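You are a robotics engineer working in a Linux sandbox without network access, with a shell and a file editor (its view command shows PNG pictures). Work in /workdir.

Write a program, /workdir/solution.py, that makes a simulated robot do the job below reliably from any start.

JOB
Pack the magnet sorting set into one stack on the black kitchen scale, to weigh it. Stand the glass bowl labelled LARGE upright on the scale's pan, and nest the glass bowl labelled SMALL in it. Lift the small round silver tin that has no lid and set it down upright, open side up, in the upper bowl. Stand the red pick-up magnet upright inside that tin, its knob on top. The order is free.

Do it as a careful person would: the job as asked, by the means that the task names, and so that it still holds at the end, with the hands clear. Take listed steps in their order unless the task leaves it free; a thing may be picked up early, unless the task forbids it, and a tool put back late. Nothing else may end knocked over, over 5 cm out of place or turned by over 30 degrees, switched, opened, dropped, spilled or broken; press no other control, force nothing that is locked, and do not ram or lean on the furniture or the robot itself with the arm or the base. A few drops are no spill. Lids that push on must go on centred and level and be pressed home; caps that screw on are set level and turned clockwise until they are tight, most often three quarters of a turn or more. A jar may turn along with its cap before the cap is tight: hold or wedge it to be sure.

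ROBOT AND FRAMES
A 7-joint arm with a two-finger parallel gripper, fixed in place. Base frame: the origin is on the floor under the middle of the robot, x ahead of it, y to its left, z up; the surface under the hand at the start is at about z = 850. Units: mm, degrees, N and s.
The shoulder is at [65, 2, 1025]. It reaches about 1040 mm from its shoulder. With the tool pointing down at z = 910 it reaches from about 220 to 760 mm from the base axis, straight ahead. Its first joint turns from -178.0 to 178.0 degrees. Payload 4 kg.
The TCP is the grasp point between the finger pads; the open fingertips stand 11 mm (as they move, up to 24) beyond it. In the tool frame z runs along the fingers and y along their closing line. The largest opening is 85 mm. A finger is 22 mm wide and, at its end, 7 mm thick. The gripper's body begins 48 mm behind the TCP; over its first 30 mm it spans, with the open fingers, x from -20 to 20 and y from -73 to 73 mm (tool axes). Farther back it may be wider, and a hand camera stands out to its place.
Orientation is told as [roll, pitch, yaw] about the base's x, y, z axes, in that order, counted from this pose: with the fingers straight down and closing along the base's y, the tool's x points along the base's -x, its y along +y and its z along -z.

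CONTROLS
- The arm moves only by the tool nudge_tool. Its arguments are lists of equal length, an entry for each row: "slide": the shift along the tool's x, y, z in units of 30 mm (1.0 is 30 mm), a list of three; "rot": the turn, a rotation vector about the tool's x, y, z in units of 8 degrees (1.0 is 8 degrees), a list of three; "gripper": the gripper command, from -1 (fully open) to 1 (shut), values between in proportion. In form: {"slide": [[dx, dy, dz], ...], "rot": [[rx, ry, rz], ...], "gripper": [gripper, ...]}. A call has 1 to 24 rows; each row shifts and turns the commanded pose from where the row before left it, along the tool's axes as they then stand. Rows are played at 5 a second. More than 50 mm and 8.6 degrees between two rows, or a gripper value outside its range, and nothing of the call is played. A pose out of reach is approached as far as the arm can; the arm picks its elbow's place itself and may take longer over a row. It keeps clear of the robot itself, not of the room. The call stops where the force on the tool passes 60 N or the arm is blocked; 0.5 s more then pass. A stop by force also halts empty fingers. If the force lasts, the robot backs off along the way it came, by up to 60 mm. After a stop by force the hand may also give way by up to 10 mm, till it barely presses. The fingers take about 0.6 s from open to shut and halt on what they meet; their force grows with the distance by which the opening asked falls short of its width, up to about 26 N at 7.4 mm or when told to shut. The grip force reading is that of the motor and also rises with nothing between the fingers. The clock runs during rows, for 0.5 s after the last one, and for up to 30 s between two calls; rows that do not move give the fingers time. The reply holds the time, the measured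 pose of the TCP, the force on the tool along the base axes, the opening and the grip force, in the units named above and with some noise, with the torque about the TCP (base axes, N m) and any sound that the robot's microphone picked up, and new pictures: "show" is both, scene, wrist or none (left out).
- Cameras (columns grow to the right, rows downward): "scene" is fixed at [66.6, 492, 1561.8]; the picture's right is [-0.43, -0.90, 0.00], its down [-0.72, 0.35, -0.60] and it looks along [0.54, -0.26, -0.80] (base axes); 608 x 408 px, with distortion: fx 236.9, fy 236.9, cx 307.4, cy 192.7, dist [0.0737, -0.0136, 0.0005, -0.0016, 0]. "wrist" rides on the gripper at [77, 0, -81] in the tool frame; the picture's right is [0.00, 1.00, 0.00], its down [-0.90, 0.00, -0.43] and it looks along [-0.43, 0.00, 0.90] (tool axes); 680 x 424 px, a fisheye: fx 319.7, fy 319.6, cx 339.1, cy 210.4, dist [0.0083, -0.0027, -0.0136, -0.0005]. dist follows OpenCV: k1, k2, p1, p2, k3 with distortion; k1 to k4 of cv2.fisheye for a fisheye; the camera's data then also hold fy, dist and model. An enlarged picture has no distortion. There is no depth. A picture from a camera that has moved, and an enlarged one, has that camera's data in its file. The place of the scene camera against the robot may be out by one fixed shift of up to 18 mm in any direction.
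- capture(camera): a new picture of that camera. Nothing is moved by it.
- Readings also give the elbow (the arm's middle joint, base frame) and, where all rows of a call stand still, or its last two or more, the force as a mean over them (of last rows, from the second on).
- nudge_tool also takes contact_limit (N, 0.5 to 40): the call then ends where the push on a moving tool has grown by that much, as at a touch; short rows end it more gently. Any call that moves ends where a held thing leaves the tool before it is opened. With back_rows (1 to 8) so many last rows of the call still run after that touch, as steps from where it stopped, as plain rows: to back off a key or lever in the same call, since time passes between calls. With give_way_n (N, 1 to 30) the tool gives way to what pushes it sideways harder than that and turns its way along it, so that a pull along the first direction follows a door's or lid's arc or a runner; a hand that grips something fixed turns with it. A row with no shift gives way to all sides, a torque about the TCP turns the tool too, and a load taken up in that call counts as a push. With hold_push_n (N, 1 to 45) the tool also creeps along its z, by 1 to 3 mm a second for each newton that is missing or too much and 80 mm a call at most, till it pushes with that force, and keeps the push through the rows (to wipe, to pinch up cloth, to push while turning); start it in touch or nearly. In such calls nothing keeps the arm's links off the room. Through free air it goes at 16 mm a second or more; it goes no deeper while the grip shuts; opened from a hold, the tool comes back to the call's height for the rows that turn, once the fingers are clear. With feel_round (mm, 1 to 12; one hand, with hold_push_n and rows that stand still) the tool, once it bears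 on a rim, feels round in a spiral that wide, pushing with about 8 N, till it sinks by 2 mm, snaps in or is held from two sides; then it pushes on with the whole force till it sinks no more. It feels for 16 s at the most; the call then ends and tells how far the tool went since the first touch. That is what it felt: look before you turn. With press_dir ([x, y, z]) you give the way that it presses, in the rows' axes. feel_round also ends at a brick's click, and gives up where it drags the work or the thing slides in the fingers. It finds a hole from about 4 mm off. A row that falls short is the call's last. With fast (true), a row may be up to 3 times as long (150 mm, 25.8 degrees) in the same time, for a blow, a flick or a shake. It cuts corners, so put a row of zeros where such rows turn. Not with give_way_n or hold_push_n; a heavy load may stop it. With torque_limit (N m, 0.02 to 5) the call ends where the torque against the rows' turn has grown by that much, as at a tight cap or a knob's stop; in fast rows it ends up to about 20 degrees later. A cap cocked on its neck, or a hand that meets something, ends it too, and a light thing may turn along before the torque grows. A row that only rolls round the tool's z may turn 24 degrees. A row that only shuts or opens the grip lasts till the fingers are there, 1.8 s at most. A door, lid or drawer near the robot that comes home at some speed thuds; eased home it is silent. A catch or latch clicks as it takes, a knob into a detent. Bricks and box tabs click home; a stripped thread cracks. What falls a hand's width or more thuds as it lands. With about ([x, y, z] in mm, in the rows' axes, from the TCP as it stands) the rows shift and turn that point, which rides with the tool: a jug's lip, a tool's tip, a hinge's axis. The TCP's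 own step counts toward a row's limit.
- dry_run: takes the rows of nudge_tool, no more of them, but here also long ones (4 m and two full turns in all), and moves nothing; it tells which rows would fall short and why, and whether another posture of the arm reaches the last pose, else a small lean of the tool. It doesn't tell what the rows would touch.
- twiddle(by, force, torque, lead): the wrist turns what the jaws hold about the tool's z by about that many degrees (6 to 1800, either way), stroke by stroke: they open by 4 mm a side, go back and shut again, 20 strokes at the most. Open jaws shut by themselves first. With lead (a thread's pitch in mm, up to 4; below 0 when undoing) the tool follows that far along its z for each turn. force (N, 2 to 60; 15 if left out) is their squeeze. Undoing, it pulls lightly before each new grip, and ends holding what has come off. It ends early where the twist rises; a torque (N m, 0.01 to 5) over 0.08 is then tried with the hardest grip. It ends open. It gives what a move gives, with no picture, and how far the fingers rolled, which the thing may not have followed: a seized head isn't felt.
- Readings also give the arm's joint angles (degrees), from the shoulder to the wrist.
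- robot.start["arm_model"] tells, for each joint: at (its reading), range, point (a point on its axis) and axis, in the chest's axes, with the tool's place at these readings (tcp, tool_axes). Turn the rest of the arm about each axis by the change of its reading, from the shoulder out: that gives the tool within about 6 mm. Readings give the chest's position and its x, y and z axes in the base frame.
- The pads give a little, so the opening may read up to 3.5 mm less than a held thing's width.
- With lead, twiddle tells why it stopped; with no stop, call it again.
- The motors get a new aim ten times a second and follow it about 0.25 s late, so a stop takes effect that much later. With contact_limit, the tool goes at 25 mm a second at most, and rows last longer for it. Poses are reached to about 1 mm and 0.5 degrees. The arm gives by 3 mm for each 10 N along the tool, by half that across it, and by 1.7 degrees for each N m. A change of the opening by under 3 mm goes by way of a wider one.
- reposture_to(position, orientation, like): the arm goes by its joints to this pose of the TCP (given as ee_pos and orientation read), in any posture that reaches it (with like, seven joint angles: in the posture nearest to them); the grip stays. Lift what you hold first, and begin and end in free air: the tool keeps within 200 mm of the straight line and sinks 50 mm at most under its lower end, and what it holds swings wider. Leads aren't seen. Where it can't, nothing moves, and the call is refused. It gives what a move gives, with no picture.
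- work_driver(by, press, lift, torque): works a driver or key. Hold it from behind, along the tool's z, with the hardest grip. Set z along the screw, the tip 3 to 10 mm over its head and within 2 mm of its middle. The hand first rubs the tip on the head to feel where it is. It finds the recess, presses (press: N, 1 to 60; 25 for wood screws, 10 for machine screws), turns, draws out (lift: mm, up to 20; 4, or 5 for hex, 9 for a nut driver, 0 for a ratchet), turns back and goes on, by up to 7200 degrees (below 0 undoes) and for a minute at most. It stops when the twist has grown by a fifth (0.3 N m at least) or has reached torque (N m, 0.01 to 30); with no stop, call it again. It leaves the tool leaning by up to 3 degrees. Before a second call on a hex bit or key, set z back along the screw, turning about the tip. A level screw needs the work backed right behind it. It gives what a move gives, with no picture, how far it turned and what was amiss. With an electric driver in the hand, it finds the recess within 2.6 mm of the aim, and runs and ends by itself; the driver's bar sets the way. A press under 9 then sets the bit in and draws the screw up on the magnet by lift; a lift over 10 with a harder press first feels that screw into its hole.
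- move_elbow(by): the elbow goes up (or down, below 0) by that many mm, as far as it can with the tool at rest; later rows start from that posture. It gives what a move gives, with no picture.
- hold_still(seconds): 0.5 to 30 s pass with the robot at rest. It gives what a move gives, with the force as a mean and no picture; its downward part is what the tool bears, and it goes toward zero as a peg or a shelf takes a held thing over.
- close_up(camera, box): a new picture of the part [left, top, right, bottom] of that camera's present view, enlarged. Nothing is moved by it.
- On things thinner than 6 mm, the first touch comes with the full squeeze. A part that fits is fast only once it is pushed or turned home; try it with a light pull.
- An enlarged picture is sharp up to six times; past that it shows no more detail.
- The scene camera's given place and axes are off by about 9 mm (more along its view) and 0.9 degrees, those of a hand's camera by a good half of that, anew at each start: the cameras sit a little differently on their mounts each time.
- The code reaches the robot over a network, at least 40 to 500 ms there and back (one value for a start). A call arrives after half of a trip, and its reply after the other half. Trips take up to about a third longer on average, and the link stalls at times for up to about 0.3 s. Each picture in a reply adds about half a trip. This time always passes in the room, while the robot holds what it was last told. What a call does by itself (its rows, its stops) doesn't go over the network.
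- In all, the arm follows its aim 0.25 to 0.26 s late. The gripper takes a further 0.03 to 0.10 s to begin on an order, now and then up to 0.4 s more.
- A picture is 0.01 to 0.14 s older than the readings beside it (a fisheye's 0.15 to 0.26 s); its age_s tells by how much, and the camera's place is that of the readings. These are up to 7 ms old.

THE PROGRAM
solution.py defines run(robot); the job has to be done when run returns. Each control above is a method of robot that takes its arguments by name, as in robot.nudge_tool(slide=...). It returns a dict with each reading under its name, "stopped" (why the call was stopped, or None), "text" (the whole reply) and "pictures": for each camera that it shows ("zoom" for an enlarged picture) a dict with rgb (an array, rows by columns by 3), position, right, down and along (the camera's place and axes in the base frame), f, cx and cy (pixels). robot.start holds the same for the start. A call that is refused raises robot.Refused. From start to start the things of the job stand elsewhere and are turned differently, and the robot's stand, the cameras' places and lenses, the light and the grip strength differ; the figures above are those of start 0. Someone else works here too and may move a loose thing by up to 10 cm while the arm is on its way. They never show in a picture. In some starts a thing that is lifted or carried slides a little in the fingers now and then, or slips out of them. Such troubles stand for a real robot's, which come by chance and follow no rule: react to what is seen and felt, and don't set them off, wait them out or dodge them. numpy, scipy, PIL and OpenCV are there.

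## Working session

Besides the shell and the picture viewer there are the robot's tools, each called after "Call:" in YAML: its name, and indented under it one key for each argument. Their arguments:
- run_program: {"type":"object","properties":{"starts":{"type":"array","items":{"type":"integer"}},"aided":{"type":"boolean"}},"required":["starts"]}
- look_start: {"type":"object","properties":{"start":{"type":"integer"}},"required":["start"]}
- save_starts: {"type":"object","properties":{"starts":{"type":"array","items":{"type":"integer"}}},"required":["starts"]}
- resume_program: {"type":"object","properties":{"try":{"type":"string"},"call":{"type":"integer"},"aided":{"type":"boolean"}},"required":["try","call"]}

Start 0 reads:
time: 0.0
ee_pos: [372.4, 53.7, 1162.4]
orientation: [0.0, 0.0, 0.0]
wrist_force: [0.6, 0.0, -0.8]
torque: [0.0, 0.0, 0.0]
grip_width: 84.9
grasp_force: 0.1
joint angles: [116.7, -26.5, 70.5, 86.2, 25.5, 101.9, 137.4]
elbow: [150.0, -161.3, 1403.6]
chest position: [-0.0, 0.0, 1024.7]
chest axes: [[1.0, -0.0002, 0.0], [0.0002, 1.0, 0.0], [0.0, 0.0, 1.0]]
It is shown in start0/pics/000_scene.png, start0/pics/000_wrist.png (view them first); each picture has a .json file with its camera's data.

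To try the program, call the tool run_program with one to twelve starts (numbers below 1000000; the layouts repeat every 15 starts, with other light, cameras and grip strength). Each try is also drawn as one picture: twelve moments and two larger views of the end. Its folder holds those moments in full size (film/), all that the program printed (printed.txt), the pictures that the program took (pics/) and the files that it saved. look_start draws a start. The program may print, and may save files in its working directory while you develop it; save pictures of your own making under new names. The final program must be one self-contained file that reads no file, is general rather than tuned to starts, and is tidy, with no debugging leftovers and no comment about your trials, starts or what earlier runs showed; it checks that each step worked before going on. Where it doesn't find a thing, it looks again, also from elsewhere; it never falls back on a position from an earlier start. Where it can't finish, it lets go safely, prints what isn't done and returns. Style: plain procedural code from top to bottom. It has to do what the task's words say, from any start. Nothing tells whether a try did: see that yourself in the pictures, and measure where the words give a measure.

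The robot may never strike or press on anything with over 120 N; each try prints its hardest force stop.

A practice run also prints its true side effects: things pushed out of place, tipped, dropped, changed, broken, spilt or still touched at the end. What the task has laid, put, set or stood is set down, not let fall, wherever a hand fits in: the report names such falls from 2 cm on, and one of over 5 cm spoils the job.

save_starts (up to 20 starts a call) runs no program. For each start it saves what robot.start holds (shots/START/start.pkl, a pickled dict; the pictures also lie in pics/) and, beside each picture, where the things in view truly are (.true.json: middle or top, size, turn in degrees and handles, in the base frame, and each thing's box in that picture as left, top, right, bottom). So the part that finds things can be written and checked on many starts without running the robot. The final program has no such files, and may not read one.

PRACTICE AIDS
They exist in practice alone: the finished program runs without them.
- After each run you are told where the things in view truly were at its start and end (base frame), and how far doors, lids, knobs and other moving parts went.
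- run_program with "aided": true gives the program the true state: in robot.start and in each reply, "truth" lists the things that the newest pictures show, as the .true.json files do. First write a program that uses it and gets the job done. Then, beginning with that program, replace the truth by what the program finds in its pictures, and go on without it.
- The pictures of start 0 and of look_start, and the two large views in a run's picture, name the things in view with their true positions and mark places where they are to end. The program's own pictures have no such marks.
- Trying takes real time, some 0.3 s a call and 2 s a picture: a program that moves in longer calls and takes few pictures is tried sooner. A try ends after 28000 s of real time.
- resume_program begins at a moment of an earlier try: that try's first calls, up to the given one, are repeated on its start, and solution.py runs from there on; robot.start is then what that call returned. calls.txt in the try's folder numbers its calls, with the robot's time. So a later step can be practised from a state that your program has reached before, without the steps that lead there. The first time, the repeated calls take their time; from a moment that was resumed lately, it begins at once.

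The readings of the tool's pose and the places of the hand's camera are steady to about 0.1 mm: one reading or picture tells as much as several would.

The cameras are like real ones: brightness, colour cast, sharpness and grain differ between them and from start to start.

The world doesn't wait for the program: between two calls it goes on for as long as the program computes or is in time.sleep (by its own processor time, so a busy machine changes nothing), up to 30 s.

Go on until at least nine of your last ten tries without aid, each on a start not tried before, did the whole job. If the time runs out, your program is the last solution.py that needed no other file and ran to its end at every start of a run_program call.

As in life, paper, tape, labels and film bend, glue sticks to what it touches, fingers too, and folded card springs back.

```bash
cd /workdir; ls -laR . | head -50; cat start0/pics/*.json; nproc; python3 -c "import cv2, scipy, numpy; print(cv2.__version__, scipy.__version__, numpy.__version__)"
```

```text
.:
total 16
drwxr-xr-x  4 agent agent 4096 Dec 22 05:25 .
drwxr-xr-x 22 root  root  4096 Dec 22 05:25 ..
drwxr-xr-x  2 agent agent 4096 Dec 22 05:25 pics
drwxr-xr-x  3 agent agent 4096 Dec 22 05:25 start0

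./pics:
total 8
drwxr-xr-x 2 agent agent 4096 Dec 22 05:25 .
drwxr-xr-x 4 agent agent 4096 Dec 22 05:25 ..

./start0:
total 12
drwxr-xr-x 3 agent agent 4096 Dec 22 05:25 .
drwxr-xr-x 4 agent agent 4096 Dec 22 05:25 ..
drwxr-xr-x 2 agent agent 4096 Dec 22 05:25 pics

./start0/pics:
total 700
drwxr-xr-x 2 agent agent   4096 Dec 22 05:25 .
drwxr-xr-x 3 agent agent   4096 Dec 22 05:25 ..
-rw-r--r-- 1 agent agent    274 Jan  1  1970 000_scene.json
-rw-r--r-- 1 agent agent 338640 Jan  1  1970 000_scene.png
-rw-r--r-- 1 agent agent    272 Jan  1  1970 000_wrist.json
-rw-r--r-- 1 agent agent 358832 Jan  1  1970 000_wrist.png
{"position": [66.6, 492.0, 1561.8], "right": [-0.4341, -0.9008, 0.0], "down": [-0.721, 0.3475, -0.5995], "along": [0.5401, -0.2603, -0.8004], "f": 236.9, "cx": 307.4, "cy": 192.7, "fy": 236.9, "dist": [0.0737, -0.0136, 0.0005, -0.0016, 0], "model": "radial", "age_s": 0.073}{"position": [295.1, 53.7, 1243.9], "right": [0.0022, 1.0, -0.0013], "down": [0.9022, -0.0014, 0.4313], "along": [0.4313, -0.0021, -0.9022], "f": 319.7, "cx": 339.1, "cy": 210.4, "fy": 319.6, "dist": [0.0083, -0.0027, -0.0136, -0.0005], "model": "fisheye", "age_s": 0.178}2
4.12.0 1.16.1 2.3.5
```

View /workdir/start0/pics/000_scene.png

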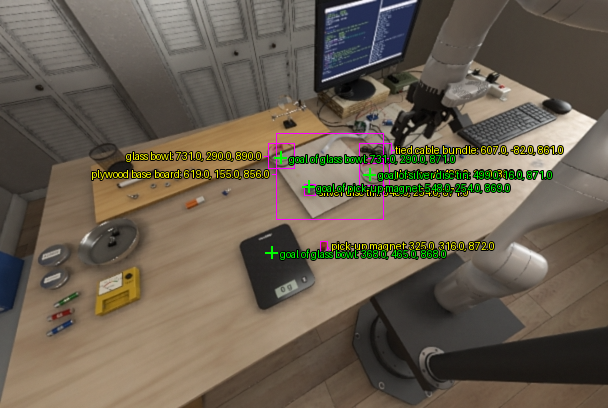

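View /workdir/start0/pics/000_wrist.png

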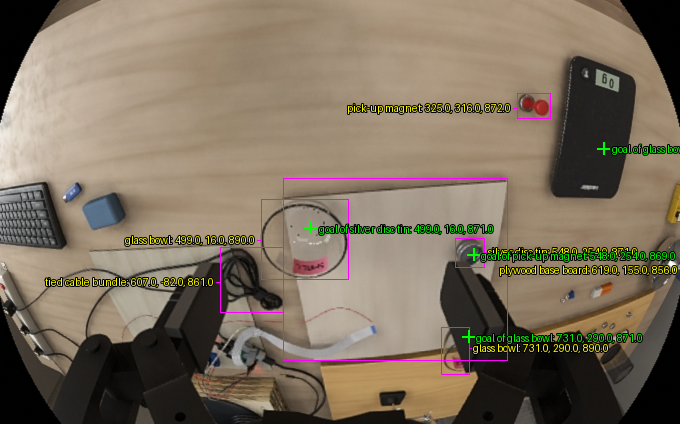

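Call:
save_starts:
  starts: [0,1,2,3,4,5,6,7,8,9,10,11,12,13,14,15,16,17,18,19]

```text
shots/0: start.pkl, pics/000_scene.true.json, pics/000_wrist.true.json
shots/1: start.pkl, pics/000_scene.true.json, pics/000_wrist.true.json
shots/2: start.pkl, pics/000_scene.true.json, pics/000_wrist.true.json
shots/3: start.pkl, pics/000_scene.true.json, pics/000_wrist.true.json
shots/4: start.pkl, pics/000_scene.true.json, pics/000_wrist.true.json
shots/5: start.pkl, pics/000_scene.true.json, pics/000_wrist.true.json
shots/6: start.pkl, pics/000_scene.true.json, pics/000_wrist.true.json
shots/7: start.pkl, pics/000_scene.true.json, pics/000_wrist.true.json
shots/8: start.pkl, pics/000_scene.true.json, pics/000_wrist.true.json
shots/9: start.pkl, pics/000_scene.true.json, pics/000_wrist.true.json
shots/10: start.pkl, pics/000_scene.true.json, pics/000_wrist.true.json
shots/11: start.pkl, pics/000_scene.true.json, pics/000_wrist.true.json
shots/12: start.pkl, pics/000_scene.true.json, pics/000_wrist.true.json
shots/13: start.pkl, pics/000_scene.true.json, pics/000_wrist.true.json
shots/14: start.pkl, pics/000_scene.true.json, pics/000_wrist.true.json
shots/15: start.pkl, pics/000_scene.true.json, pics/000_wrist.true.json
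shots/16: start.pkl, pics/000_scene.true.json, pics/000_wrist.true.json
shots/17: start.pkl, pics/000_scene.true.json, pics/000_wrist.true.json
shots/18: start.pkl, pics/000_scene.true.json, pics/000_wrist.true.json
shots/19: start.pkl, pics/000_scene.true.json, pics/000_wrist.true.json
```

```bash
cd /workdir; ls -R shots/0; cat shots/0/pics/*.true.json; python3 -c "
import pickle
d=pickle.load(open('shots/0/start.pkl','rb'))
for k,v in d.items():
    if k!='pictures': print(k, v)
for k,v in d['pictures'].items():
    print(k,{a:(b if a!='rgb' else b.shape) for a,b in v.items()})
"
```

```text
shots/0:
pics
start.pkl

shots/0/pics:
000_scene.json
000_scene.png
000_scene.true.json
000_wrist.json
000_wrist.png
000_wrist.true.json
{"time_s": 0.0, "things": [{"name": "glass bowl", "centre": [731.0, 290.0, 890.0], "size": [105.0, 105.0, 56.0], "yaw": -90.0, "tilt": 0, "foot_top_z": [862.0, 918.0], "box": [268, 143, 294, 168]}, {"name": "kitchen scale pan", "top": [368.0, 465.0, 868.0], "size": [146.0, 140.0], "yaw": -90.0}, {"name": "glass bowl", "centre": [499.0, 16.0, 890.0], "size": [105.0, 105.0, 56.0], "yaw": -90.0, "tilt": 0, "foot_top_z": [862.0, 918.0], "box": [359, 158, 389, 185]}, {"name": "silver disc tin", "centre": [548.0, 254.0, 871.0], "size": [40.0, 40.0, 19.0], "yaw": 61.0, "tilt": 0, "foot_top_z": [862.0, 881.0], "box": [304, 184, 315, 195]}, {"name": "pick-up magnet", "centre": [325.0, 316.0, 872.0], "size": [25.0, 25.0, 45.0], "yaw": -118.0, "tilt": 0, "foot_top_z": [850.0, 895.0], "box": [320, 241, 327, 254]}, {"name": "plywood base board", "centre": [619.0, 155.0, 856.0], "size": [315.0, 335.0, 12.0], "yaw": -85.0, "tilt": 0, "foot_top_z": [850.0, 862.0], "box": [276, 133, 383, 219]}, {"name": "tied cable bundle", "centre": [607.0, -82.0, 861.0], "size":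 [101.0, 126.0, 18.0], "yaw": -90.0, "tilt": 5, "foot_top_z": [847.0, 875.0], "box": [359, 143, 391, 163]}]}{"time_s": 0.0, "things": [{"name": "glass bowl", "centre": [731.0, 290.0, 890.0], "size": [105.0, 105.0, 56.0], "yaw": -90.0, "tilt": 0, "foot_top_z": [862.0, 918.0], "box": [441, 327, 469, 374]}, {"name": "kitchen scale pan", "top": [368.0, 465.0, 868.0], "size": [146.0, 140.0], "yaw": -90.0}, {"name": "glass bowl", "centre": [499.0, 16.0, 890.0], "size": [105.0, 105.0, 56.0], "yaw": -90.0, "tilt": 0, "foot_top_z": [862.0, 918.0], "box": [261, 199, 348, 279]}, {"name": "silver disc tin", "centre": [548.0, 254.0, 871.0], "size": [40.0, 40.0, 19.0], "yaw": 61.0, "tilt": 0, "foot_top_z": [862.0, 881.0], "box": [455, 238, 484, 267]}, {"name": "pick-up magnet", "centre": [325.0, 316.0, 872.0], "size": [25.0, 25.0, 45.0], "yaw": -118.0, "tilt": 0, "foot_top_z": [850.0, 895.0], "box": [517, 93, 550, 118]}, {"name": "plywood base board", "centre": [619.0, 155.0, 856.0], "size": [315.0, 335.0, 12.0], "yaw": -85.0, "tilt": 0, "foot_top_z": [850.0, 862.0], "box": [283, 178, 507, 360]}, {"name": "tied cable bundle", "centre": [607.0, -82.0, 861.0], "size": [101.0, 126.0, 18.0], "yaw": -90.0, "tilt": 5, "foot_top_z": [847.0, 875.0], "box": [220, 247, 283, 312]}]}stopped None
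text time: 0.0
ee_pos: [372.4, 53.7, 1162.4]
orientation: [0.0, 0.0, 0.0]
wrist_force: [0.6, 0.0, -0.8]
torque: [0.0, 0.0, 0.0]
grip_width: 84.9
grasp_force: 0.1
joint angles: [116.7, -26.5, 70.5, 86.2, 25.5, 101.9, 137.4]
elbow: [150.0, -161.3, 1403.6]
chest position: [-0.0, 0.0, 1024.7]
chest axes: [[1.0, -0.0002, 0.0], [0.0002, 1.0, 0.0], [0.0, 0.0, 1.0]]
time 0.0
ee_pos [372.4, 53.7, 1162.4]
orientation [0.0, 0.0, 0.0]
wrist_force [0.6, 0.0, -0.8]
torque [0.0, 0.0, 0.0]
grip_width 84.9
grasp_force 0.1
joint angles [116.7, -26.5, 70.5, 86.2, 25.5, 101.9, 137.4]
elbow [150.0, -161.3, 1403.6]
chest position [-0.0, 0.0, 1024.7]
chest axes [[1.0, -0.0002, 0.0], [0.0002, 1.0, 0.0], [0.0, 0.0, 1.0]]
arm_model {'at': [116.69, -26.51, 70.53, 86.23, 25.49, 101.92, 137.36], 'range': [[-175.0, 175.0], [-126.0, 126.0], [-175.0, 175.0], [2.0, 145.0], [-175.0, 175.0], [-117.0, 117.0], [-175.0, 175.0]], 'point': [[60.0, 0.0, -128.4], [64.8, 2.4, 0.0], [112.7, -78.6, 188.3], [150.5, -158.7, 379.2], [296.3, -16.8, 425.1], [372.4, 53.5, 447.1], [372.4, 53.7, 279.6]], 'axis': [[0.0, 0.0, 1.0], [-0.8934, -0.4492, 0.0], [-0.2005, 0.3988, -0.8949], [-0.6768, 0.604, 0.4208], [-0.72, -0.6623, -0.2074], [-0.6769, 0.736, -0.0002], [-0.0007, -0.0004, 1.0]], 'slides': [False, False, False, False, False, False, False], 'tcp': [372.5, 53.7, 137.6], 'tool_axes': [[-1.0, 0.0006, -0.0007], [0.0006, 1.0, 0.0004], [0.0007, 0.0004, -1.0]]}
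scene {'position': array([  66.6,  492. , 1561.8]), 'right': array([-0.4341, -0.9008,  0.    ]), 'down': array([-0.721 ,  0.3475, -0.5995]), 'along': array([ 0.5401, -0.2603, -0.8004]), 'f': 236.9, 'cx': 307.4, 'cy': 192.7, 'fy': 236.9, 'dist': array([ 0.0737, -0.0136,  0.0005, -0.0016,  0.    ]), 'model': 'radial', 'age_s': 0.073, 'rgb': (408, 608, 3)}
wrist {'position': array([ 295.1,   53.7, 1243.9]), 'right': array([ 0.0022,  1.    , -0.0013]), 'down': array([ 0.9022, -0.0014,  0.4313]), 'along': array([ 0.4313, -0.0021, -0.9022]), 'f': 319.7, 'cx': 339.1, 'cy': 210.4, 'fy': 319.6, 'dist': array([ 0.0083, -0.0027, -0.0136, -0.0005]), 'model': 'fisheye', 'age_s': 0.178, 'rgb': (424, 680, 3)}
```

```bash
cd /workdir; python3 -c "
import json,pickle
for s in range(20):
    d=pickle.load(open(f'shots/{s}/start.pkl','rb'))
    print('==',s,d['ee_pos'],d['orientation'],d['pictures']['scene']['position'],d['pictures']['scene']['along'],d['pictures']['scene']['f'],d['pictures']['scene']['rgb'].shape,d['pictures']['wrist']['f'],d['pictures']['wrist']['model'],d['pictures']['wrist']['rgb'].shape, d['pictures']['wrist']['position']-d['ee_pos'], d['pictures']['wrist']['along'])
    t=json.load(open(f'shots/{s}/pics/000_scene.true.json'))
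    for th in t['things']:
        print('   ',th['name'],th.get('centre',th.get('top')),th['size'],th['yaw'],th.get('foot_top_z'))
"
mkdir -p v; python3 -c "
import cv2,numpy as np
for cam in ['scene','wrist']:
  for g in range(0,20,6):
    ims=[cv2.resize(cv2.imread(f'shots/{s}/pics/000_{cam}.png'),(680,440)) for s in range(g,min(g+6,20))]
    while len(ims)<6: ims.append(ims[0]*0)
    cv2.imwrite(f'v/{cam}_{g}.png',np.vstack([np.hstack(ims[i:i+2]) for i in range(0,6,2)]))
"
```

```text
== 0 [372.4, 53.7, 1162.4] [0.0, 0.0, 0.0] [  66.6  492.  1561.8] [ 0.5401 -0.2603 -0.8004] 236.9 (408, 608, 3) 319.7 fisheye (424, 680, 3) [-77.3   0.   81.5] [ 0.4313 -0.0021 -0.9022]
    glass bowl [731.0, 290.0, 890.0] [105.0, 105.0, 56.0] -90.0 [862.0, 918.0]
    kitchen scale pan [368.0, 465.0, 868.0] [146.0, 140.0] -90.0 None
    glass bowl [499.0, 16.0, 890.0] [105.0, 105.0, 56.0] -90.0 [862.0, 918.0]
    silver disc tin [548.0, 254.0, 871.0] [40.0, 40.0, 19.0] 61.0 [862.0, 881.0]
    pick-up magnet [325.0, 316.0, 872.0] [25.0, 25.0, 45.0] -118.0 [850.0, 895.0]
    plywood base board [619.0, 155.0, 856.0] [315.0, 335.0, 12.0] -85.0 [850.0, 862.0]
    tied cable bundle [607.0, -82.0, 861.0] [101.0, 126.0, 18.0] -90.0 [847.0, 875.0]
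== 1 [444.6, -117.0, 1108.1] [0.0, 0.0, 0.0] [  59.4  480.7 1404.4] [ 0.3044 -0.6259 -0.7181] 292.3 (408, 608, 3) 319.7 fisheye (424, 680, 3) [-77.1   0.5  81.8] [ 4.309e-01 -8.000e-04 -9.024e-01]
    glass bowl [731.0, 240.0, 890.0] [105.0, 105.0, 56.0] -90.0 [862.0, 918.0]
    kitchen scale pan [368.0, 415.0, 868.0] [146.0, 140.0] -90.0 None
    glass bowl [499.0, -34.0, 890.0] [105.0, 105.0, 56.0] -90.0 [862.0, 918.0]
    silver disc tin [529.0, 171.0, 871.0] [40.0, 40.0, 19.0] 138.0 [862.0, 881.0]
    pick-up magnet [255.0, 79.0, 872.0] [25.0, 25.0, 45.0] 99.0 [850.0, 895.0]
    tied cable bundle [607.0, -132.0, 861.0] [101.0, 126.0, 18.0] -90.0 [847.0, 875.0]Traceback (most recent call last):
  File "<string>", line 8, in <module>
    print('   ',th['name'],th.get('centre',th.get('top')),th['size'],th['yaw'],th.get('foot_top_z'))
                                                          ~~^^^^^^^^
KeyError: 'size'
```

```bash
cd /workdir; python3 -c "
import json,pickle
for s in range(20):
    d=pickle.load(open(f'shots/{s}/start.pkl','rb'))
    print('==',s,d['ee_pos'],d['orientation'],d['pictures']['scene']['position'],d['pictures']['scene']['along'],d['pictures']['scene']['f'],d['pictures']['wrist']['f'],d['pictures']['wrist']['model'], d['pictures']['wrist']['position']-d['ee_pos'])
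    t=json.load(open(f'shots/{s}/pics/000_scene.true.json'))
    for th in t['things']:
        print('   ',th['name'],th.get('centre',th.get('top')),th.get('size'),th.get('yaw'),th.get('foot_top_z') if 'size' in th else th)
"

```

```text
== 0 [372.4, 53.7, 1162.4] [0.0, 0.0, 0.0] [  66.6  492.  1561.8] [ 0.5401 -0.2603 -0.8004] 236.9 319.7 fisheye [-77.3   0.   81.5]
    glass bowl [731.0, 290.0, 890.0] [105.0, 105.0, 56.0] -90.0 [862.0, 918.0]
    kitchen scale pan [368.0, 465.0, 868.0] [146.0, 140.0] -90.0 None
    glass bowl [499.0, 16.0, 890.0] [105.0, 105.0, 56.0] -90.0 [862.0, 918.0]
    silver disc tin [548.0, 254.0, 871.0] [40.0, 40.0, 19.0] 61.0 [862.0, 881.0]
    pick-up magnet [325.0, 316.0, 872.0] [25.0, 25.0, 45.0] -118.0 [850.0, 895.0]
    plywood base board [619.0, 155.0, 856.0] [315.0, 335.0, 12.0] -85.0 [850.0, 862.0]
    tied cable bundle [607.0, -82.0, 861.0] [101.0, 126.0, 18.0] -90.0 [847.0, 875.0]
== 1 [444.6, -117.0, 1108.1] [0.0, 0.0, 0.0] [  59.4  480.7 1404.4] [ 0.3044 -0.6259 -0.7181] 292.3 319.7 fisheye [-77.1   0.5  81.8]
    glass bowl [731.0, 240.0, 890.0] [105.0, 105.0, 56.0] -90.0 [862.0, 918.0]
    kitchen scale pan [368.0, 415.0, 868.0] [146.0, 140.0] -90.0 None
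    glass bowl [499.0, -34.0, 890.0] [105.0, 105.0, 56.0] -90.0 [862.0, 918.0]
    silver disc tin [529.0, 171.0, 871.0] [40.0, 40.0, 19.0] 138.0 [862.0, 881.0]
    pick-up magnet [255.0, 79.0, 872.0] [25.0, 25.0, 45.0] 99.0 [850.0, 895.0]
    tied cable bundle [607.0, -132.0, 861.0] [101.0, 126.0, 18.0] -90.0 [847.0, 875.0]
    video cable [663.0, -218.0, 862.0] None None {'name': 'video cable', 'centre': [663.0, -218.0, 862.0], 'corners': [[757.0, -228.0, 863.0], [575.0, -171.0, 866.0], [575.0, -171.0, 866.0], [755.0, -236.0, 862.0]], 'top_z': 866.0, 'box': [209, 107, 244, 129]}
    foam screen wiper [480.0, -370.0, 865.0] None None {'name': 'foam screen wiper', 'centre': [480.0, -370.0, 865.0], 'corners': [[507.0, -399.0, 870.0], [493.0, -332.0, 870.0], [453.0, -341.0, 869.0], [467.0, -408.0, 870.0]], 'top_z': 880.0, 'box': [289, 101, 307, 118]}
    bend of the ribbon cable [728.0, -162.0, 889.0] None None {'name': 'bend of the ribbon cable', 'centre': [728.0, -162.0, 889.0], 'moves': 'turns', 'axis': [0.38, -0.92, 0.05], 'pivot': [745.0, -165.0, 915.0], 'now': -0.0, 'shut_open': [-80.0, 80.0], 'box': [195, 102, 205, 123]}
    bend of the ribbon cable [721.0, -123.0, 869.0] None None {'name': 'bend of the ribbon cable', 'centre': [721.0, -123.0, 869.0], 'moves': 'turns', 'axis': [-0.58, -0.28, -0.76], 'pivot': [716.0, -145.0, 868.0], 'now': 0.1, 'shut_open': [-80.0, 80.0], 'box': [187, 120, 205, 128]}
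    red magnet lead [714.0, -155.0, 859.0] None None {'name': 'red magnet lead', 'centre': [714.0, -155.0, 859.0], 'corners': [[774.0, -327.0, 856.0], [692.0, 67.0, 863.0], [666.0, 37.0, 863.0], [740.0, -336.0, 858.0]], 'top_z': 863.0, 'box': [159, 96, 233, 162]}
    plywood base board [619.0, 105.0, 856.0] [315.0, 335.0, 12.0] -85.0 [850.0, 862.0]
    bend of the ribbon cable [741.0, -75.0, 879.0] None None {'name': 'bend of the ribbon cable', 'centre': [741.0, -75.0, 879.0], 'moves': 'turns', 'axis': [-0.78, 0.51, -0.37], 'pivot': [733.0, -97.0, 874.0], 'now': 0.1, 'shut_open': [-80.0, 80.0], 'box': [170, 124, 189, 132]}
    bend of the ribbon cable [763.0, -156.0, 898.0] None None {'name': 'bend of the ribbon cable', 'centre': [763.0, -156.0, 898.0], 'moves': 'turns', 'axis': [0.25, -0.97, -0.08], 'pivot': [772.0, -152.0, 866.0], 'now': 0.0, 'shut_open': [-80.0, 80.0], 'box': [187, 102, 197, 117]}
    bend of the ribbon cable [746.0, -20.0, 884.0] None None {'name': 'bend of the ribbon cable', 'centre': [746.0, -20.0, 884.0], 'moves': 'turns', 'axis': [-0.44, 0.16, -0.89], 'pivot': [748.0, -46.0, 884.0], 'now': 0.0, 'shut_open': [-80.0, 80.0], 'box': [159, 128, 173, 141]}
    white jumper wire [757.0, -207.0, 886.0] None None {'name': 'white jumper wire', 'centre': [757.0, -207.0, 886.0], 'corners': [[805.0, -249.0, 887.0], [713.0, -147.0, 856.0], [707.0, -159.0, 865.0], [805.0, -249.0, 878.0]], 'top_z': 910.0, 'box': [199, 91, 209, 125]}
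== 2 [399.3, -228.3, 1151.1] [0.0, 0.0, 0.0] [  55.1  630.6 1563.3] [ 0.1678 -0.6317 -0.7569] 250.0 319.7 fisheye [-77.4   0.4  81.3]
    glass bowl [781.0, 190.0, 890.0] [105.0, 105.0, 56.0] -90.0 [862.0, 918.0]
    kitchen scale pan [418.0, 365.0, 868.0] [146.0, 140.0] -90.0 None
    glass bowl [549.0, -84.0, 890.0] [105.0, 105.0, 56.0] -90.0 [862.0, 918.0]
    silver disc tin [606.0, 103.0, 871.0] [40.0, 40.0, 19.0] 46.0 [862.0, 881.0]
    pick-up magnet [359.0, 12.0, 872.0] [25.0, 25.0, 45.0] -162.0 [850.0, 895.0]
    foam screen wiper [530.0, -420.0, 865.0] None None {'name': 'foam screen wiper', 'centre': [530.0, -420.0, 865.0], 'corners': [[557.0, -449.0, 870.0], [543.0, -382.0, 870.0], [503.0, -391.0, 869.0], [517.0, -458.0, 870.0]], 'top_z': 880.0, 'box': [262, 105, 273, 118]}
    tied cable bundle [657.0, -182.0, 861.0] [101.0, 126.0, 18.0] -90.0 [847.0, 875.0]
    usb stick [500.0, -500.0, 854.0] [58.0, 18.0, 9.0] -65.0 [850.0, 859.0]
    video cable [713.0, -267.0, 862.0] None None {'name': 'video cable', 'centre': [713.0, -267.0, 862.0], 'corners': [[807.0, -278.0, 863.0], [625.0, -221.0, 866.0], [625.0, -221.0, 866.0], [805.0, -285.0, 862.0]], 'top_z': 866.0, 'box': [203, 118, 233, 131]}
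== 3 [369.6, 72.2, 1150.5] [0.0, -0.1, -0.1] [ 218.6 -475.  1408.6] [-0.0453  0.81   -0.5847] 291.5 319.7 fisheye [-76.4   0.7  81.4]
    glass bowl [731.0, 240.0, 890.0] [105.0, 105.0, 56.0] -90.0 [862.0, 918.0]
    kitchen scale pan [368.0, 415.0, 868.0] [146.0, 140.0] -90.0 None
    glass bowl [499.0, -34.0, 890.0] [105.0, 105.0, 56.0] -90.0 [862.0, 918.0]
    silver disc tin [542.0, 142.0, 871.0] [40.0, 40.0, 19.0] 85.0 [862.0, 881.0]
    pick-up magnet [341.0, 86.0, 872.0] [25.0, 25.0, 45.0] 72.0 [850.0, 895.0]
    plywood base board [619.0, 105.0, 856.0] [315.0, 335.0, 12.0] -85.0 [850.0, 862.0]
    kitchen scale tare button [264.0, 360.0, 869.0] None None {'name': 'kitchen scale tare button', 'centre': [264.0, 360.0, 869.0], 'handles': [[264.0, 360.0, 871.0]], 'moves': 'slides', 'axis': [0.0, 0.0, -1.0], 'now': -0.0, 'shut_open': [0.0, 2.0]}
    tied cable bundle [607.0, -132.0, 861.0] [101.0, 126.0, 18.0] -90.0 [847.0, 875.0]
    kitchen scale [350.0, 415.0, 859.0] [170.0, 220.0, 18.0] -90.0 [850.0, 868.0]
== 4 [456.0, 57.8, 1108.1] [0.0, 0.0, 0.0] [ 239.6 -643.9 1563.6] [ 0.637   0.1969 -0.7452] 225.9 319.7 fisheye [-76.6  -0.8  81.7]
    glass bowl [731.0, 190.0, 890.0] [105.0, 105.0, 56.0] -90.0 [862.0, 918.0]
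    kitchen scale pan [368.0, 365.0, 868.0] [146.0, 140.0] -90.0 None
    glass bowl [499.0, -84.0, 890.0] [105.0, 105.0, 56.0] -90.0 [862.0, 918.0]
    silver disc tin [562.0, 134.0, 871.0] [40.0, 40.0, 19.0] -8.0 [862.0, 881.0]
    pick-up magnet [266.0, 227.0, 872.0] [25.0, 25.0, 45.0] -154.0 [850.0, 895.0]
    plywood base board [619.0, 55.0, 856.0] [315.0, 335.0, 12.0] -85.0 [850.0, 862.0]
    bend of the ribbon cable [723.0, -11.0, 870.0] None None {'name': 'bend of the ribbon cable', 'centre': [723.0, -11.0, 870.0], 'moves': 'turns', 'axis': [-0.32, -0.45, -0.83], 'pivot': [740.0, -45.0, 880.0], 'now': 0.0, 'shut_open': [-80.0, 80.0], 'box': [185, 185, 205, 193]}
    tied cable bundle [607.0, -182.0, 861.0] [101.0, 126.0, 18.0] -90.0 [847.0, 875.0]
    bend of the ribbon cable [746.0, -70.0, 884.0] None None {'name': 'bend of the ribbon cable', 'centre': [746.0, -70.0, 884.0], 'moves': 'turns', 'axis': [-0.44, 0.16, -0.89], 'pivot': [748.0, -96.0, 884.0], 'now': 0.0, 'shut_open': [-80.0, 80.0], 'box': [203, 184, 216, 189]}
    kitchen scale tare button [264.0, 310.0, 869.0] None None {'name': 'kitchen scale tare button', 'centre': [264.0, 310.0, 869.0], 'handles': [[264.0, 310.0, 871.0]], 'moves': 'slides', 'axis': [0.0, 0.0, -1.0], 'now': -0.0, 'shut_open': [0.0, 2.0], 'box': [-9, 272, 1, 279]}
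    kitchen scale [350.0, 365.0, 859.0] [170.0, 220.0, 18.0] -90.0 [850.0, 868.0]
    bend of the ribbon cable [741.0, -125.0, 879.0] None None {'name': 'bend of the ribbon cable', 'centre': [741.0, -125.0, 879.0], 'moves': 'turns', 'axis': [-0.78, 0.51, -0.37], 'pivot': [733.0, -147.0, 874.0], 'now': 0.1, 'shut_open': [-80.0, 80.0], 'box': [216, 186, 227, 196]}
    bend of the ribbon cable [721.0, -173.0, 869.0] None None {'name': 'bend of the ribbon cable', 'centre': [721.0, -173.0, 869.0], 'moves': 'turns', 'axis': [-0.58, -0.28, -0.76], 'pivot': [716.0, -195.0, 868.0], 'now': 0.1, 'shut_open': [-80.0, 80.0], 'box': [225, 194, 235, 203]}
    bend of the ribbon cable [728.0, -212.0, 889.0] None None {'name': 'bend of the ribbon cable', 'centre': [728.0, -212.0, 889.0], 'moves': 'turns', 'axis': [0.38, -0.92, 0.05], 'pivot': [745.0, -215.0, 915.0], 'now': -0.0, 'shut_open': [-80.0, 80.0], 'box': [235, 189, 243, 203]}
    red magnet lead [714.0, -205.0, 859.0] None None {'name': 'red magnet lead', 'centre': [714.0, -205.0, 859.0], 'corners': [[774.0, -377.0, 856.0], [692.0, 17.0, 863.0], [666.0, -13.0, 863.0], [740.0, -386.0, 858.0]], 'top_z': 863.0, 'box': [185, 194, 285, 210]}
== 5 [364.9, 279.7, 1156.5] [0.0, 0.0, 0.0] [ 219.2 -473.8 1410.3] [-0.0258  0.8487 -0.5282] 241.3 319.7 fisheye [-76.4  -0.6  81.4]
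    glass bowl [731.0, 290.0, 890.0] [105.0, 105.0, 56.0] -90.0 [862.0, 918.0]
    kitchen scale pan [368.0, 465.0, 868.0] [146.0, 140.0] -90.0 None
    glass bowl [499.0, 16.0, 890.0] [105.0, 105.0, 56.0] -90.0 [862.0, 918.0]
    silver disc tin [516.0, 232.0, 871.0] [40.0, 40.0, 19.0] -60.0 [862.0, 881.0]
    pick-up magnet [363.0, 170.0, 872.0] [25.0, 25.0, 45.0] -95.0 [850.0, 895.0]
    kitchen scale tare button [264.0, 410.0, 869.0] None None {'name': 'kitchen scale tare button', 'centre': [264.0, 410.0, 869.0], 'handles': [[264.0, 410.0, 871.0]], 'moves': 'slides', 'axis': [0.0, 0.0, -1.0], 'now': -0.0, 'shut_open': [0.0, 2.0]}
    kitchen scale [350.0, 465.0, 859.0] [170.0, 220.0, 18.0] -90.0 [850.0, 868.0]
    plywood base board [619.0, 155.0, 856.0] [315.0, 335.0, 12.0] -85.0 [850.0, 862.0]
== 6 [388.6, 245.6, 1108.5] [0.0, 0.0, 0.0] [ 231.1 -472.8 1417.4] [ 0.3622  0.8837 -0.2965] 291.1 319.7 fisheye [-76.6  -0.9  81.3]
    glass bowl [781.0, 290.0, 890.0] [105.0, 105.0, 56.0] -90.0 [862.0, 918.0]
    kitchen scale pan [418.0, 465.0, 868.0] [146.0, 140.0] -90.0 None
    glass bowl [549.0, 16.0, 890.0] [105.0, 105.0, 56.0] -90.0 [862.0, 918.0]
    silver disc tin [601.0, 205.0, 871.0] [40.0, 40.0, 19.0] -110.0 [862.0, 881.0]
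    pick-up magnet [292.0, 142.0, 872.0] [25.0, 25.0, 45.0] 23.0 [850.0, 895.0]
    kitchen scale tare button [314.0, 410.0, 869.0] None None {'name': 'kitchen scale tare button', 'centre': [314.0, 410.0, 869.0], 'handles': [[314.0, 410.0, 871.0]], 'moves': 'slides', 'axis': [0.0, 0.0, -1.0], 'now': -0.0, 'shut_open': [0.0, 2.0]}
    kitchen scale [400.0, 465.0, 859.0] [170.0, 220.0, 18.0] -90.0 [850.0, 868.0]
    plywood base board [669.0, 155.0, 856.0] [315.0, 335.0, 12.0] -85.0 [850.0, 862.0]
== 7 [357.8, 288.5, 1108.1] [0.0, 0.0, 0.0] [ 209.4 -479.9 1565.8] [-0.3441  0.6522 -0.6755] 230.0 319.7 fisheye [-76.2   0.   81.7]
    glass bowl [731.0, 190.0, 890.0] [105.0, 105.0, 56.0] -90.0 [862.0, 918.0]
    kitchen scale pan [368.0, 365.0, 868.0] [146.0, 140.0] -90.0 None
    glass bowl [499.0, -84.0, 890.0] [105.0, 105.0, 56.0] -90.0 [862.0, 918.0]
    silver disc tin [517.0, 118.0, 871.0] [40.0, 40.0, 19.0] -100.0 [862.0, 881.0]
    pick-up magnet [321.0, 179.0, 872.0] [25.0, 25.0, 45.0] -177.0 [850.0, 895.0]
    kitchen scale tare button [264.0, 310.0, 869.0] None None {'name': 'kitchen scale tare button', 'centre': [264.0, 310.0, 869.0], 'handles': [[264.0, 310.0, 871.0]], 'moves': 'slides', 'axis': [0.0, 0.0, -1.0], 'now': -0.0, 'shut_open': [0.0, 2.0]}
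    kitchen scale [350.0, 365.0, 859.0] [170.0, 220.0, 18.0] -90.0 [850.0, 868.0]
    plywood base board [619.0, 55.0, 856.0] [315.0, 335.0, 12.0] -85.0 [850.0, 862.0]
    blue binder clip jaw [683.0, 440.0, 856.0] None None {'name': 'blue binder clip jaw', 'centre': [683.0, 440.0, 856.0], 'moves': 'turns', 'axis': [-0.87, -0.5, 0.0], 'pivot': [680.0, 444.0, 859.0], 'now': -0.0, 'shut_open': [0.0, 38.0]}
== 8 [343.4, -153.7, 1208.4] [0.0, 0.0, 0.0] [  72.9  484.2 1573.3] [ 0.7427 -0.5133 -0.43  ] 246.8 319.7 fisheye [-77.3  -0.7  81.6]
    glass bowl [731.0, -360.0, 890.0] [105.0, 105.0, 56.0] -90.0 [862.0, 918.0]
    kitchen scale pan [368.0, -185.0, 868.0] [146.0, 140.0] -90.0 None
    glass bowl [499.0, -634.0, 890.0] [105.0, 105.0, 56.0] -90.0 [862.0, 918.0]
    silver disc tin [541.0, -435.0, 871.0] [40.0, 40.0, 19.0] 120.0 [862.0, 881.0]
    pick-up magnet [253.0, -404.0, 872.0] [25.0, 25.0, 45.0] -137.0 [850.0, 895.0]
    kitchen scale [350.0, -185.0, 859.0] [170.0, 220.0, 18.0] -90.0 [850.0, 868.0]
    kitchen scale tare button [264.0, -240.0, 869.0] None None {'name': 'kitchen scale tare button', 'centre': [264.0, -240.0, 869.0], 'handles': [[264.0, -240.0, 871.0]], 'moves': 'slides', 'axis': [0.0, 0.0, -1.0], 'now': -0.0, 'shut_open': [0.0, 2.0], 'box': [457, 312, 464, 317]}
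== 9 [433.0, 154.6, 1182.1] [0.0, 0.0, 0.0] [  47.5 -622.7 1572.4] [-0.0818  0.8857 -0.4569] 241.6 319.7 fisheye [-76.1   0.   81.4]
    glass bowl [731.0, 240.0, 890.0] [105.0, 105.0, 56.0] -90.0 [862.0, 918.0]
    kitchen scale pan [368.0, 415.0, 868.0] [146.0, 140.0] -90.0 None
    glass bowl [499.0, -34.0, 890.0] [105.0, 105.0, 56.0] -90.0 [862.0, 918.0]
    silver disc tin [552.0, 140.0, 871.0] [40.0, 40.0, 19.0] 37.0 [862.0, 881.0]
    pick-up magnet [252.0, 142.0, 872.0] [25.0, 25.0, 45.0] 121.0 [850.0, 895.0]
    plywood base board [619.0, 105.0, 856.0] [315.0, 335.0, 12.0] -85.0 [850.0, 862.0]
    kitchen scale tare button [264.0, 360.0, 869.0] None None {'name': 'kitchen scale tare button', 'centre': [264.0, 360.0, 869.0], 'handles': [[264.0, 360.0, 871.0]], 'moves': 'slides', 'axis': [0.0, 0.0, -1.0], 'now': -0.0, 'shut_open': [0.0, 2.0]}
    kitchen scale [350.0, 415.0, 859.0] [170.0, 220.0, 18.0] -90.0 [850.0, 868.0]
    bend of the ribbon cable [723.0, 39.0, 870.0] None None {'name': 'bend of the ribbon cable', 'centre': [723.0, 39.0, 870.0], 'moves': 'turns', 'axis': [-0.32, -0.45, -0.83], 'pivot': [740.0, 5.0, 880.0], 'now': 0.0, 'shut_open': [-80.0, 80.0], 'box': [505, 282, 534, 300]}
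== 10 [263.8, 268.3, 1141.9] [0.0, 0.0, 0.0] [ 234.  -624.1 1417.4] [ 0.4543  0.8407 -0.2947] 282.0 319.7 fisheye [-76.2   0.5  81.6]
    glass bowl [781.0, 240.0, 890.0] [105.0, 105.0, 56.0] -90.0 [862.0, 918.0]
    kitchen scale pan [418.0, 415.0, 868.0] [146.0, 140.0] -90.0 None
    glass bowl [549.0, -34.0, 890.0] [105.0, 105.0, 56.0] -90.0 [862.0, 918.0]
    silver disc tin [619.0, 190.0, 871.0] [40.0, 40.0, 19.0] -89.0 [862.0, 881.0]
    pick-up magnet [427.0, 300.0, 872.0] [25.0, 25.0, 45.0] -113.0 [850.0, 895.0]
    kitchen scale tare button [314.0, 360.0, 869.0] None None {'name': 'kitchen scale tare button', 'centre': [314.0, 360.0, 869.0], 'handles': [[314.0, 360.0, 871.0]], 'moves': 'slides', 'axis': [0.0, 0.0, -1.0], 'now': -0.0, 'shut_open': [0.0, 2.0]}
    kitchen scale [400.0, 415.0, 859.0] [170.0, 220.0, 18.0] -90.0 [850.0, 868.0]
== 11 [360.6, -107.8, 1207.0] [0.0, 0.0, 0.0] [ 219.1 -620.6 1417.5] [-0.0282  0.9551 -0.2949] 233.7 319.7 fisheye [-76.3  -0.4  81.6]
    glass bowl [731.0, 190.0, 890.0] [105.0, 105.0, 56.0] -90.0 [862.0, 918.0]
    kitchen scale pan [368.0, 365.0, 868.0] [146.0, 140.0] -90.0 None
    glass bowl [499.0, -84.0, 890.0] [105.0, 105.0, 56.0] -90.0 [862.0, 918.0]
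    silver disc tin [569.0, 152.0, 871.0] [40.0, 40.0, 19.0] 133.0 [862.0, 881.0]
    pick-up magnet [229.0, 158.0, 872.0] [25.0, 25.0, 45.0] -166.0 [850.0, 895.0]
    tied cable bundle [607.0, -182.0, 861.0] [101.0, 126.0, 18.0] -90.0 [847.0, 875.0]
== 12 [244.2, 286.2, 1209.1] [0.0, 0.0, 0.0] [ 397.2 -474.2 1570. ] [-0.0893  0.8378 -0.5387] 257.7 319.7 fisheye [-76.8  -0.6  81.3]
    glass bowl [781.0, 240.0, 890.0] [105.0, 105.0, 56.0] -90.0 [862.0, 918.0]
    kitchen scale pan [418.0, 415.0, 868.0] [146.0, 140.0] -90.0 None
    glass bowl [549.0, -34.0, 890.0] [105.0, 105.0, 56.0] -90.0 [862.0, 918.0]
    silver disc tin [595.0, 194.0, 871.0] [40.0, 40.0, 19.0] 126.0 [862.0, 881.0]
    pick-up magnet [456.0, -6.0, 872.0] [25.0, 25.0, 45.0] -54.0 [850.0, 895.0]
    kitchen scale tare button [314.0, 360.0, 869.0] None None {'name': 'kitchen scale tare button', 'centre': [314.0, 360.0, 869.0], 'handles': [[314.0, 360.0, 871.0]], 'moves': 'slides', 'axis': [0.0, 0.0, -1.0], 'now': -0.0, 'shut_open': [0.0, 2.0]}
    kitchen scale [400.0, 415.0, 859.0] [170.0, 220.0, 18.0] -90.0 [850.0, 868.0]
== 13 [304.7, 220.5, 1234.0] [0.0, 0.0, 0.0] [ 415.1 -477.5 1412.1] [ 0.4921  0.7334 -0.4691] 272.7 319.7 fisheye [-76.6  -0.6  81.4]
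    glass bowl [731.0, 291.0, 890.0] [105.0, 105.0, 56.0] -90.0 [862.0, 918.0]
    kitchen scale pan [368.0, 465.0, 868.0] [146.0, 140.0] -90.0 None
    glass bowl [499.0, 16.0, 890.0] [105.0, 105.0, 56.0] -90.0 [862.0, 918.0]
    silver disc tin [541.0, 249.0, 871.0] [40.0, 40.0, 19.0] 101.0 [862.0, 881.0]
    pick-up magnet [285.0, 264.0, 872.0] [25.0, 25.0, 45.0] -139.0 [850.0, 895.0]
    kitchen scale tare button [264.0, 410.0, 869.0] None None {'name': 'kitchen scale tare button', 'centre': [264.0, 410.0, 869.0], 'handles': [[264.0, 410.0, 871.0]], 'moves': 'slides', 'axis': [0.0, 0.0, -1.0], 'now': -0.0, 'shut_open': [0.0, 2.0], 'box': [86, 246, 94, 251]}
    kitchen scale [350.0, 465.0, 859.0] [170.0, 220.0, 18.0] -90.0 [850.0, 868.0]
== 14 [374.2, 39.3, 1161.1] [0.0, 0.0, 0.0] [  75.3  498.3 1409.1] [ 0.8222 -0.0536 -0.5666] 204.1 319.7 fisheye [-77.4   0.8  81.4]
    glass bowl [731.0, 190.0, 890.0] [105.0, 105.0, 56.0] -90.0 [862.0, 918.0]
    kitchen scale pan [368.0, 365.0, 868.0] [146.0, 140.0] -90.0 None
    glass bowl [499.0, -84.0, 890.0] [105.0, 105.0, 56.0] -90.0 [862.0, 918.0]
    silver disc tin [561.0, 121.0, 871.0] [40.0, 40.0, 19.0] -80.0 [862.0, 881.0]
    pick-up magnet [181.0, 206.0, 872.0] [25.0, 25.0, 45.0] 31.0 [850.0, 895.0]
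    plywood base board [619.0, 55.0, 856.0] [315.0, 335.0, 12.0] -85.0 [850.0, 862.0]
    kitchen scale tare button [264.0, 310.0, 869.0] None None {'name': 'kitchen scale tare button', 'centre': [264.0, 310.0, 869.0], 'handles': [[264.0, 310.0, 871.0]], 'moves': 'slides', 'axis': [0.0, 0.0, -1.0], 'now': -0.0, 'shut_open': [0.0, 2.0], 'box': [383, 326, 391, 335]}
    kitchen scale [350.0, 365.0, 859.0] [170.0, 220.0, 18.0] -90.0 [850.0, 868.0]
    tied cable bundle [607.0, -182.0, 861.0] [101.0, 126.0, 18.0] -90.0 [847.0, 875.0]
== 15 [372.9, 50.2, 1201.8] [0.0, 0.0, 0.0] [ 412.8 -625.2 1413.5] [ 0.4162  0.8042 -0.4244] 324.8 319.7 fisheye [-77.7  -0.1  81.4]
    glass bowl [731.0, 290.0, 890.0] [105.0, 105.0, 56.0] -90.0 [862.0, 918.0]
    kitchen scale pan [368.0, 465.0, 868.0] [146.0, 140.0] -90.0 None
    glass bowl [499.0, 16.0, 890.0] [105.0, 105.0, 56.0] -90.0 [862.0, 918.0]
    silver disc tin [548.0, 254.0, 871.0] [40.0, 40.0, 19.0] 61.0 [862.0, 881.0]
    pick-up magnet [325.0, 316.0, 872.0] [25.0, 25.0, 45.0] -118.0 [850.0, 895.0]
    plywood base board [619.0, 155.0, 856.0] [315.0, 335.0, 12.0] -85.0 [850.0, 862.0]
    tied cable bundle [607.0, -82.0, 861.0] [101.0, 126.0, 18.0] -90.0 [847.0, 875.0]
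== 16 [373.0, 49.9, 1170.4] [0.0, 0.0, -0.1] [ 239.6  497.5 1563. ] [ 0.6384 -0.0836 -0.7651] 241.2 319.7 fisheye [-77.2  -0.3  81.3]
    glass bowl [731.0, 240.0, 890.0] [105.0, 105.0, 56.0] -90.0 [862.0, 918.0]
    kitchen scale pan [368.0, 415.0, 868.0] [146.0, 140.0] -90.0 None
    glass bowl [499.0, -34.0, 890.0] [105.0, 105.0, 56.0] -90.0 [862.0, 918.0]
    silver disc tin [529.0, 171.0, 871.0] [40.0, 40.0, 19.0] 138.0 [862.0, 881.0]
    pick-up magnet [255.0, 79.0, 872.0] [25.0, 25.0, 45.0] 99.0 [850.0, 895.0]
    plywood base board [619.0, 105.0, 856.0] [315.0, 335.0, 12.0] -85.0 [850.0, 862.0]
    tied cable bundle [607.0, -132.0, 861.0] [101.0, 126.0, 18.0] -90.0 [847.0, 875.0]
    kitchen scale tare button [264.0, 360.0, 869.0] None None {'name': 'kitchen scale tare button', 'centre': [264.0, 360.0, 869.0], 'handles': [[264.0, 360.0, 871.0]], 'moves': 'slides', 'axis': [0.0, 0.0, -1.0], 'now': -0.0, 'shut_open': [0.0, 2.0], 'box': [364, 378, 374, 389]}
== 17 [398.7, 228.9, 1108.3] [0.0, 0.0, 0.0] [  71.1 -640.  1566.5] [ 0.6848  0.3253 -0.6521] 285.8 319.7 fisheye [-77.   -0.4  81.4]
    glass bowl [781.0, 190.0, 890.0] [105.0, 105.0, 56.0] -90.0 [862.0, 918.0]
    kitchen scale pan [418.0, 365.0, 868.0] [146.0, 140.0] -90.0 None
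    glass bowl [549.0, -84.0, 890.0] [105.0, 105.0, 56.0] -90.0 [862.0, 918.0]
    silver disc tin [606.0, 103.0, 871.0] [40.0, 40.0, 19.0] 46.0 [862.0, 881.0]
    pick-up magnet [359.0, 12.0, 872.0] [25.0, 25.0, 45.0] -162.0 [850.0, 895.0]
    kitchen scale tare button [314.0, 310.0, 869.0] None None {'name': 'kitchen scale tare button', 'centre': [314.0, 310.0, 869.0], 'handles': [[314.0, 310.0, 871.0]], 'moves': 'slides', 'axis': [0.0, 0.0, -1.0], 'now': -0.0, 'shut_open': [0.0, 2.0], 'box': [54, 226, 62, 231]}
    kitchen scale [400.0, 365.0, 859.0] [170.0, 220.0, 18.0] -90.0 [850.0, 868.0]
    plywood base board [669.0, 55.0, 856.0] [315.0, 335.0, 12.0] -85.0 [850.0, 862.0]
== 18 [331.8, 318.3, 1108.2] [0.0, 0.0, 0.0] [  61.5 -479.1 1407.1] [ 0.375   0.6774 -0.6328] 316.7 319.7 fisheye [-76.9   0.6  81.5]
    glass bowl [731.0, 240.0, 890.0] [105.0, 105.0, 56.0] -90.0 [862.0, 918.0]
    kitchen scale pan [368.0, 415.0, 868.0] [146.0, 140.0] -90.0 None
    glass bowl [499.0, -34.0, 890.0] [105.0, 105.0, 56.0] -90.0 [862.0, 918.0]
    silver disc tin [542.0, 142.0, 871.0] [40.0, 40.0, 19.0] 85.0 [862.0, 881.0]
    pick-up magnet [341.0, 86.0, 872.0] [25.0, 25.0, 45.0] 72.0 [850.0, 895.0]
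    kitchen scale tare button [264.0, 360.0, 869.0] None None {'name': 'kitchen scale tare button', 'centre': [264.0, 360.0, 869.0], 'handles': [[264.0, 360.0, 871.0]], 'moves': 'slides', 'axis': [0.0, 0.0, -1.0], 'now': -0.0, 'shut_open': [0.0, 2.0]}
    kitchen scale [350.0, 415.0, 859.0] [170.0, 220.0, 18.0] -90.0 [850.0, 868.0]
    plywood base board [619.0, 105.0, 856.0] [315.0, 335.0, 12.0] -85.0 [850.0, 862.0]
== 19 [354.8, 222.0, 1156.9] [0.0, 0.0, 0.0] [ 209.8 -622.5 1417.4] [-0.3333  0.8942 -0.2989] 216.3 319.7 fisheye [-77.8  -0.6  81.6]
    glass bowl [731.0, 190.0, 890.0] [105.0, 105.0, 56.0] -90.0 [862.0, 918.0]
    kitchen scale pan [368.0, 365.0, 868.0] [146.0, 140.0] -90.0 None
    glass bowl [499.0, -84.0, 890.0] [105.0, 105.0, 56.0] -90.0 [862.0, 918.0]
    silver disc tin [562.0, 134.0, 871.0] [40.0, 40.0, 19.0] -8.0 [862.0, 881.0]
    pick-up magnet [266.0, 227.0, 872.0] [25.0, 25.0, 45.0] -154.0 [850.0, 895.0]
    kitchen scale tare button [264.0, 310.0, 869.0] None None {'name': 'kitchen scale tare button', 'centre': [264.0, 310.0, 869.0], 'handles': [[264.0, 310.0, 871.0]], 'moves': 'slides', 'axis': [0.0, 0.0, -1.0], 'now': -0.0, 'shut_open': [0.0, 2.0]}
    kitchen scale [350.0, 365.0, 859.0] [170.0, 220.0, 18.0] -90.0 [850.0, 868.0]
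    plywood base board [619.0, 55.0, 856.0] [315.0, 335.0, 12.0] -85.0 [850.0, 862.0]
```

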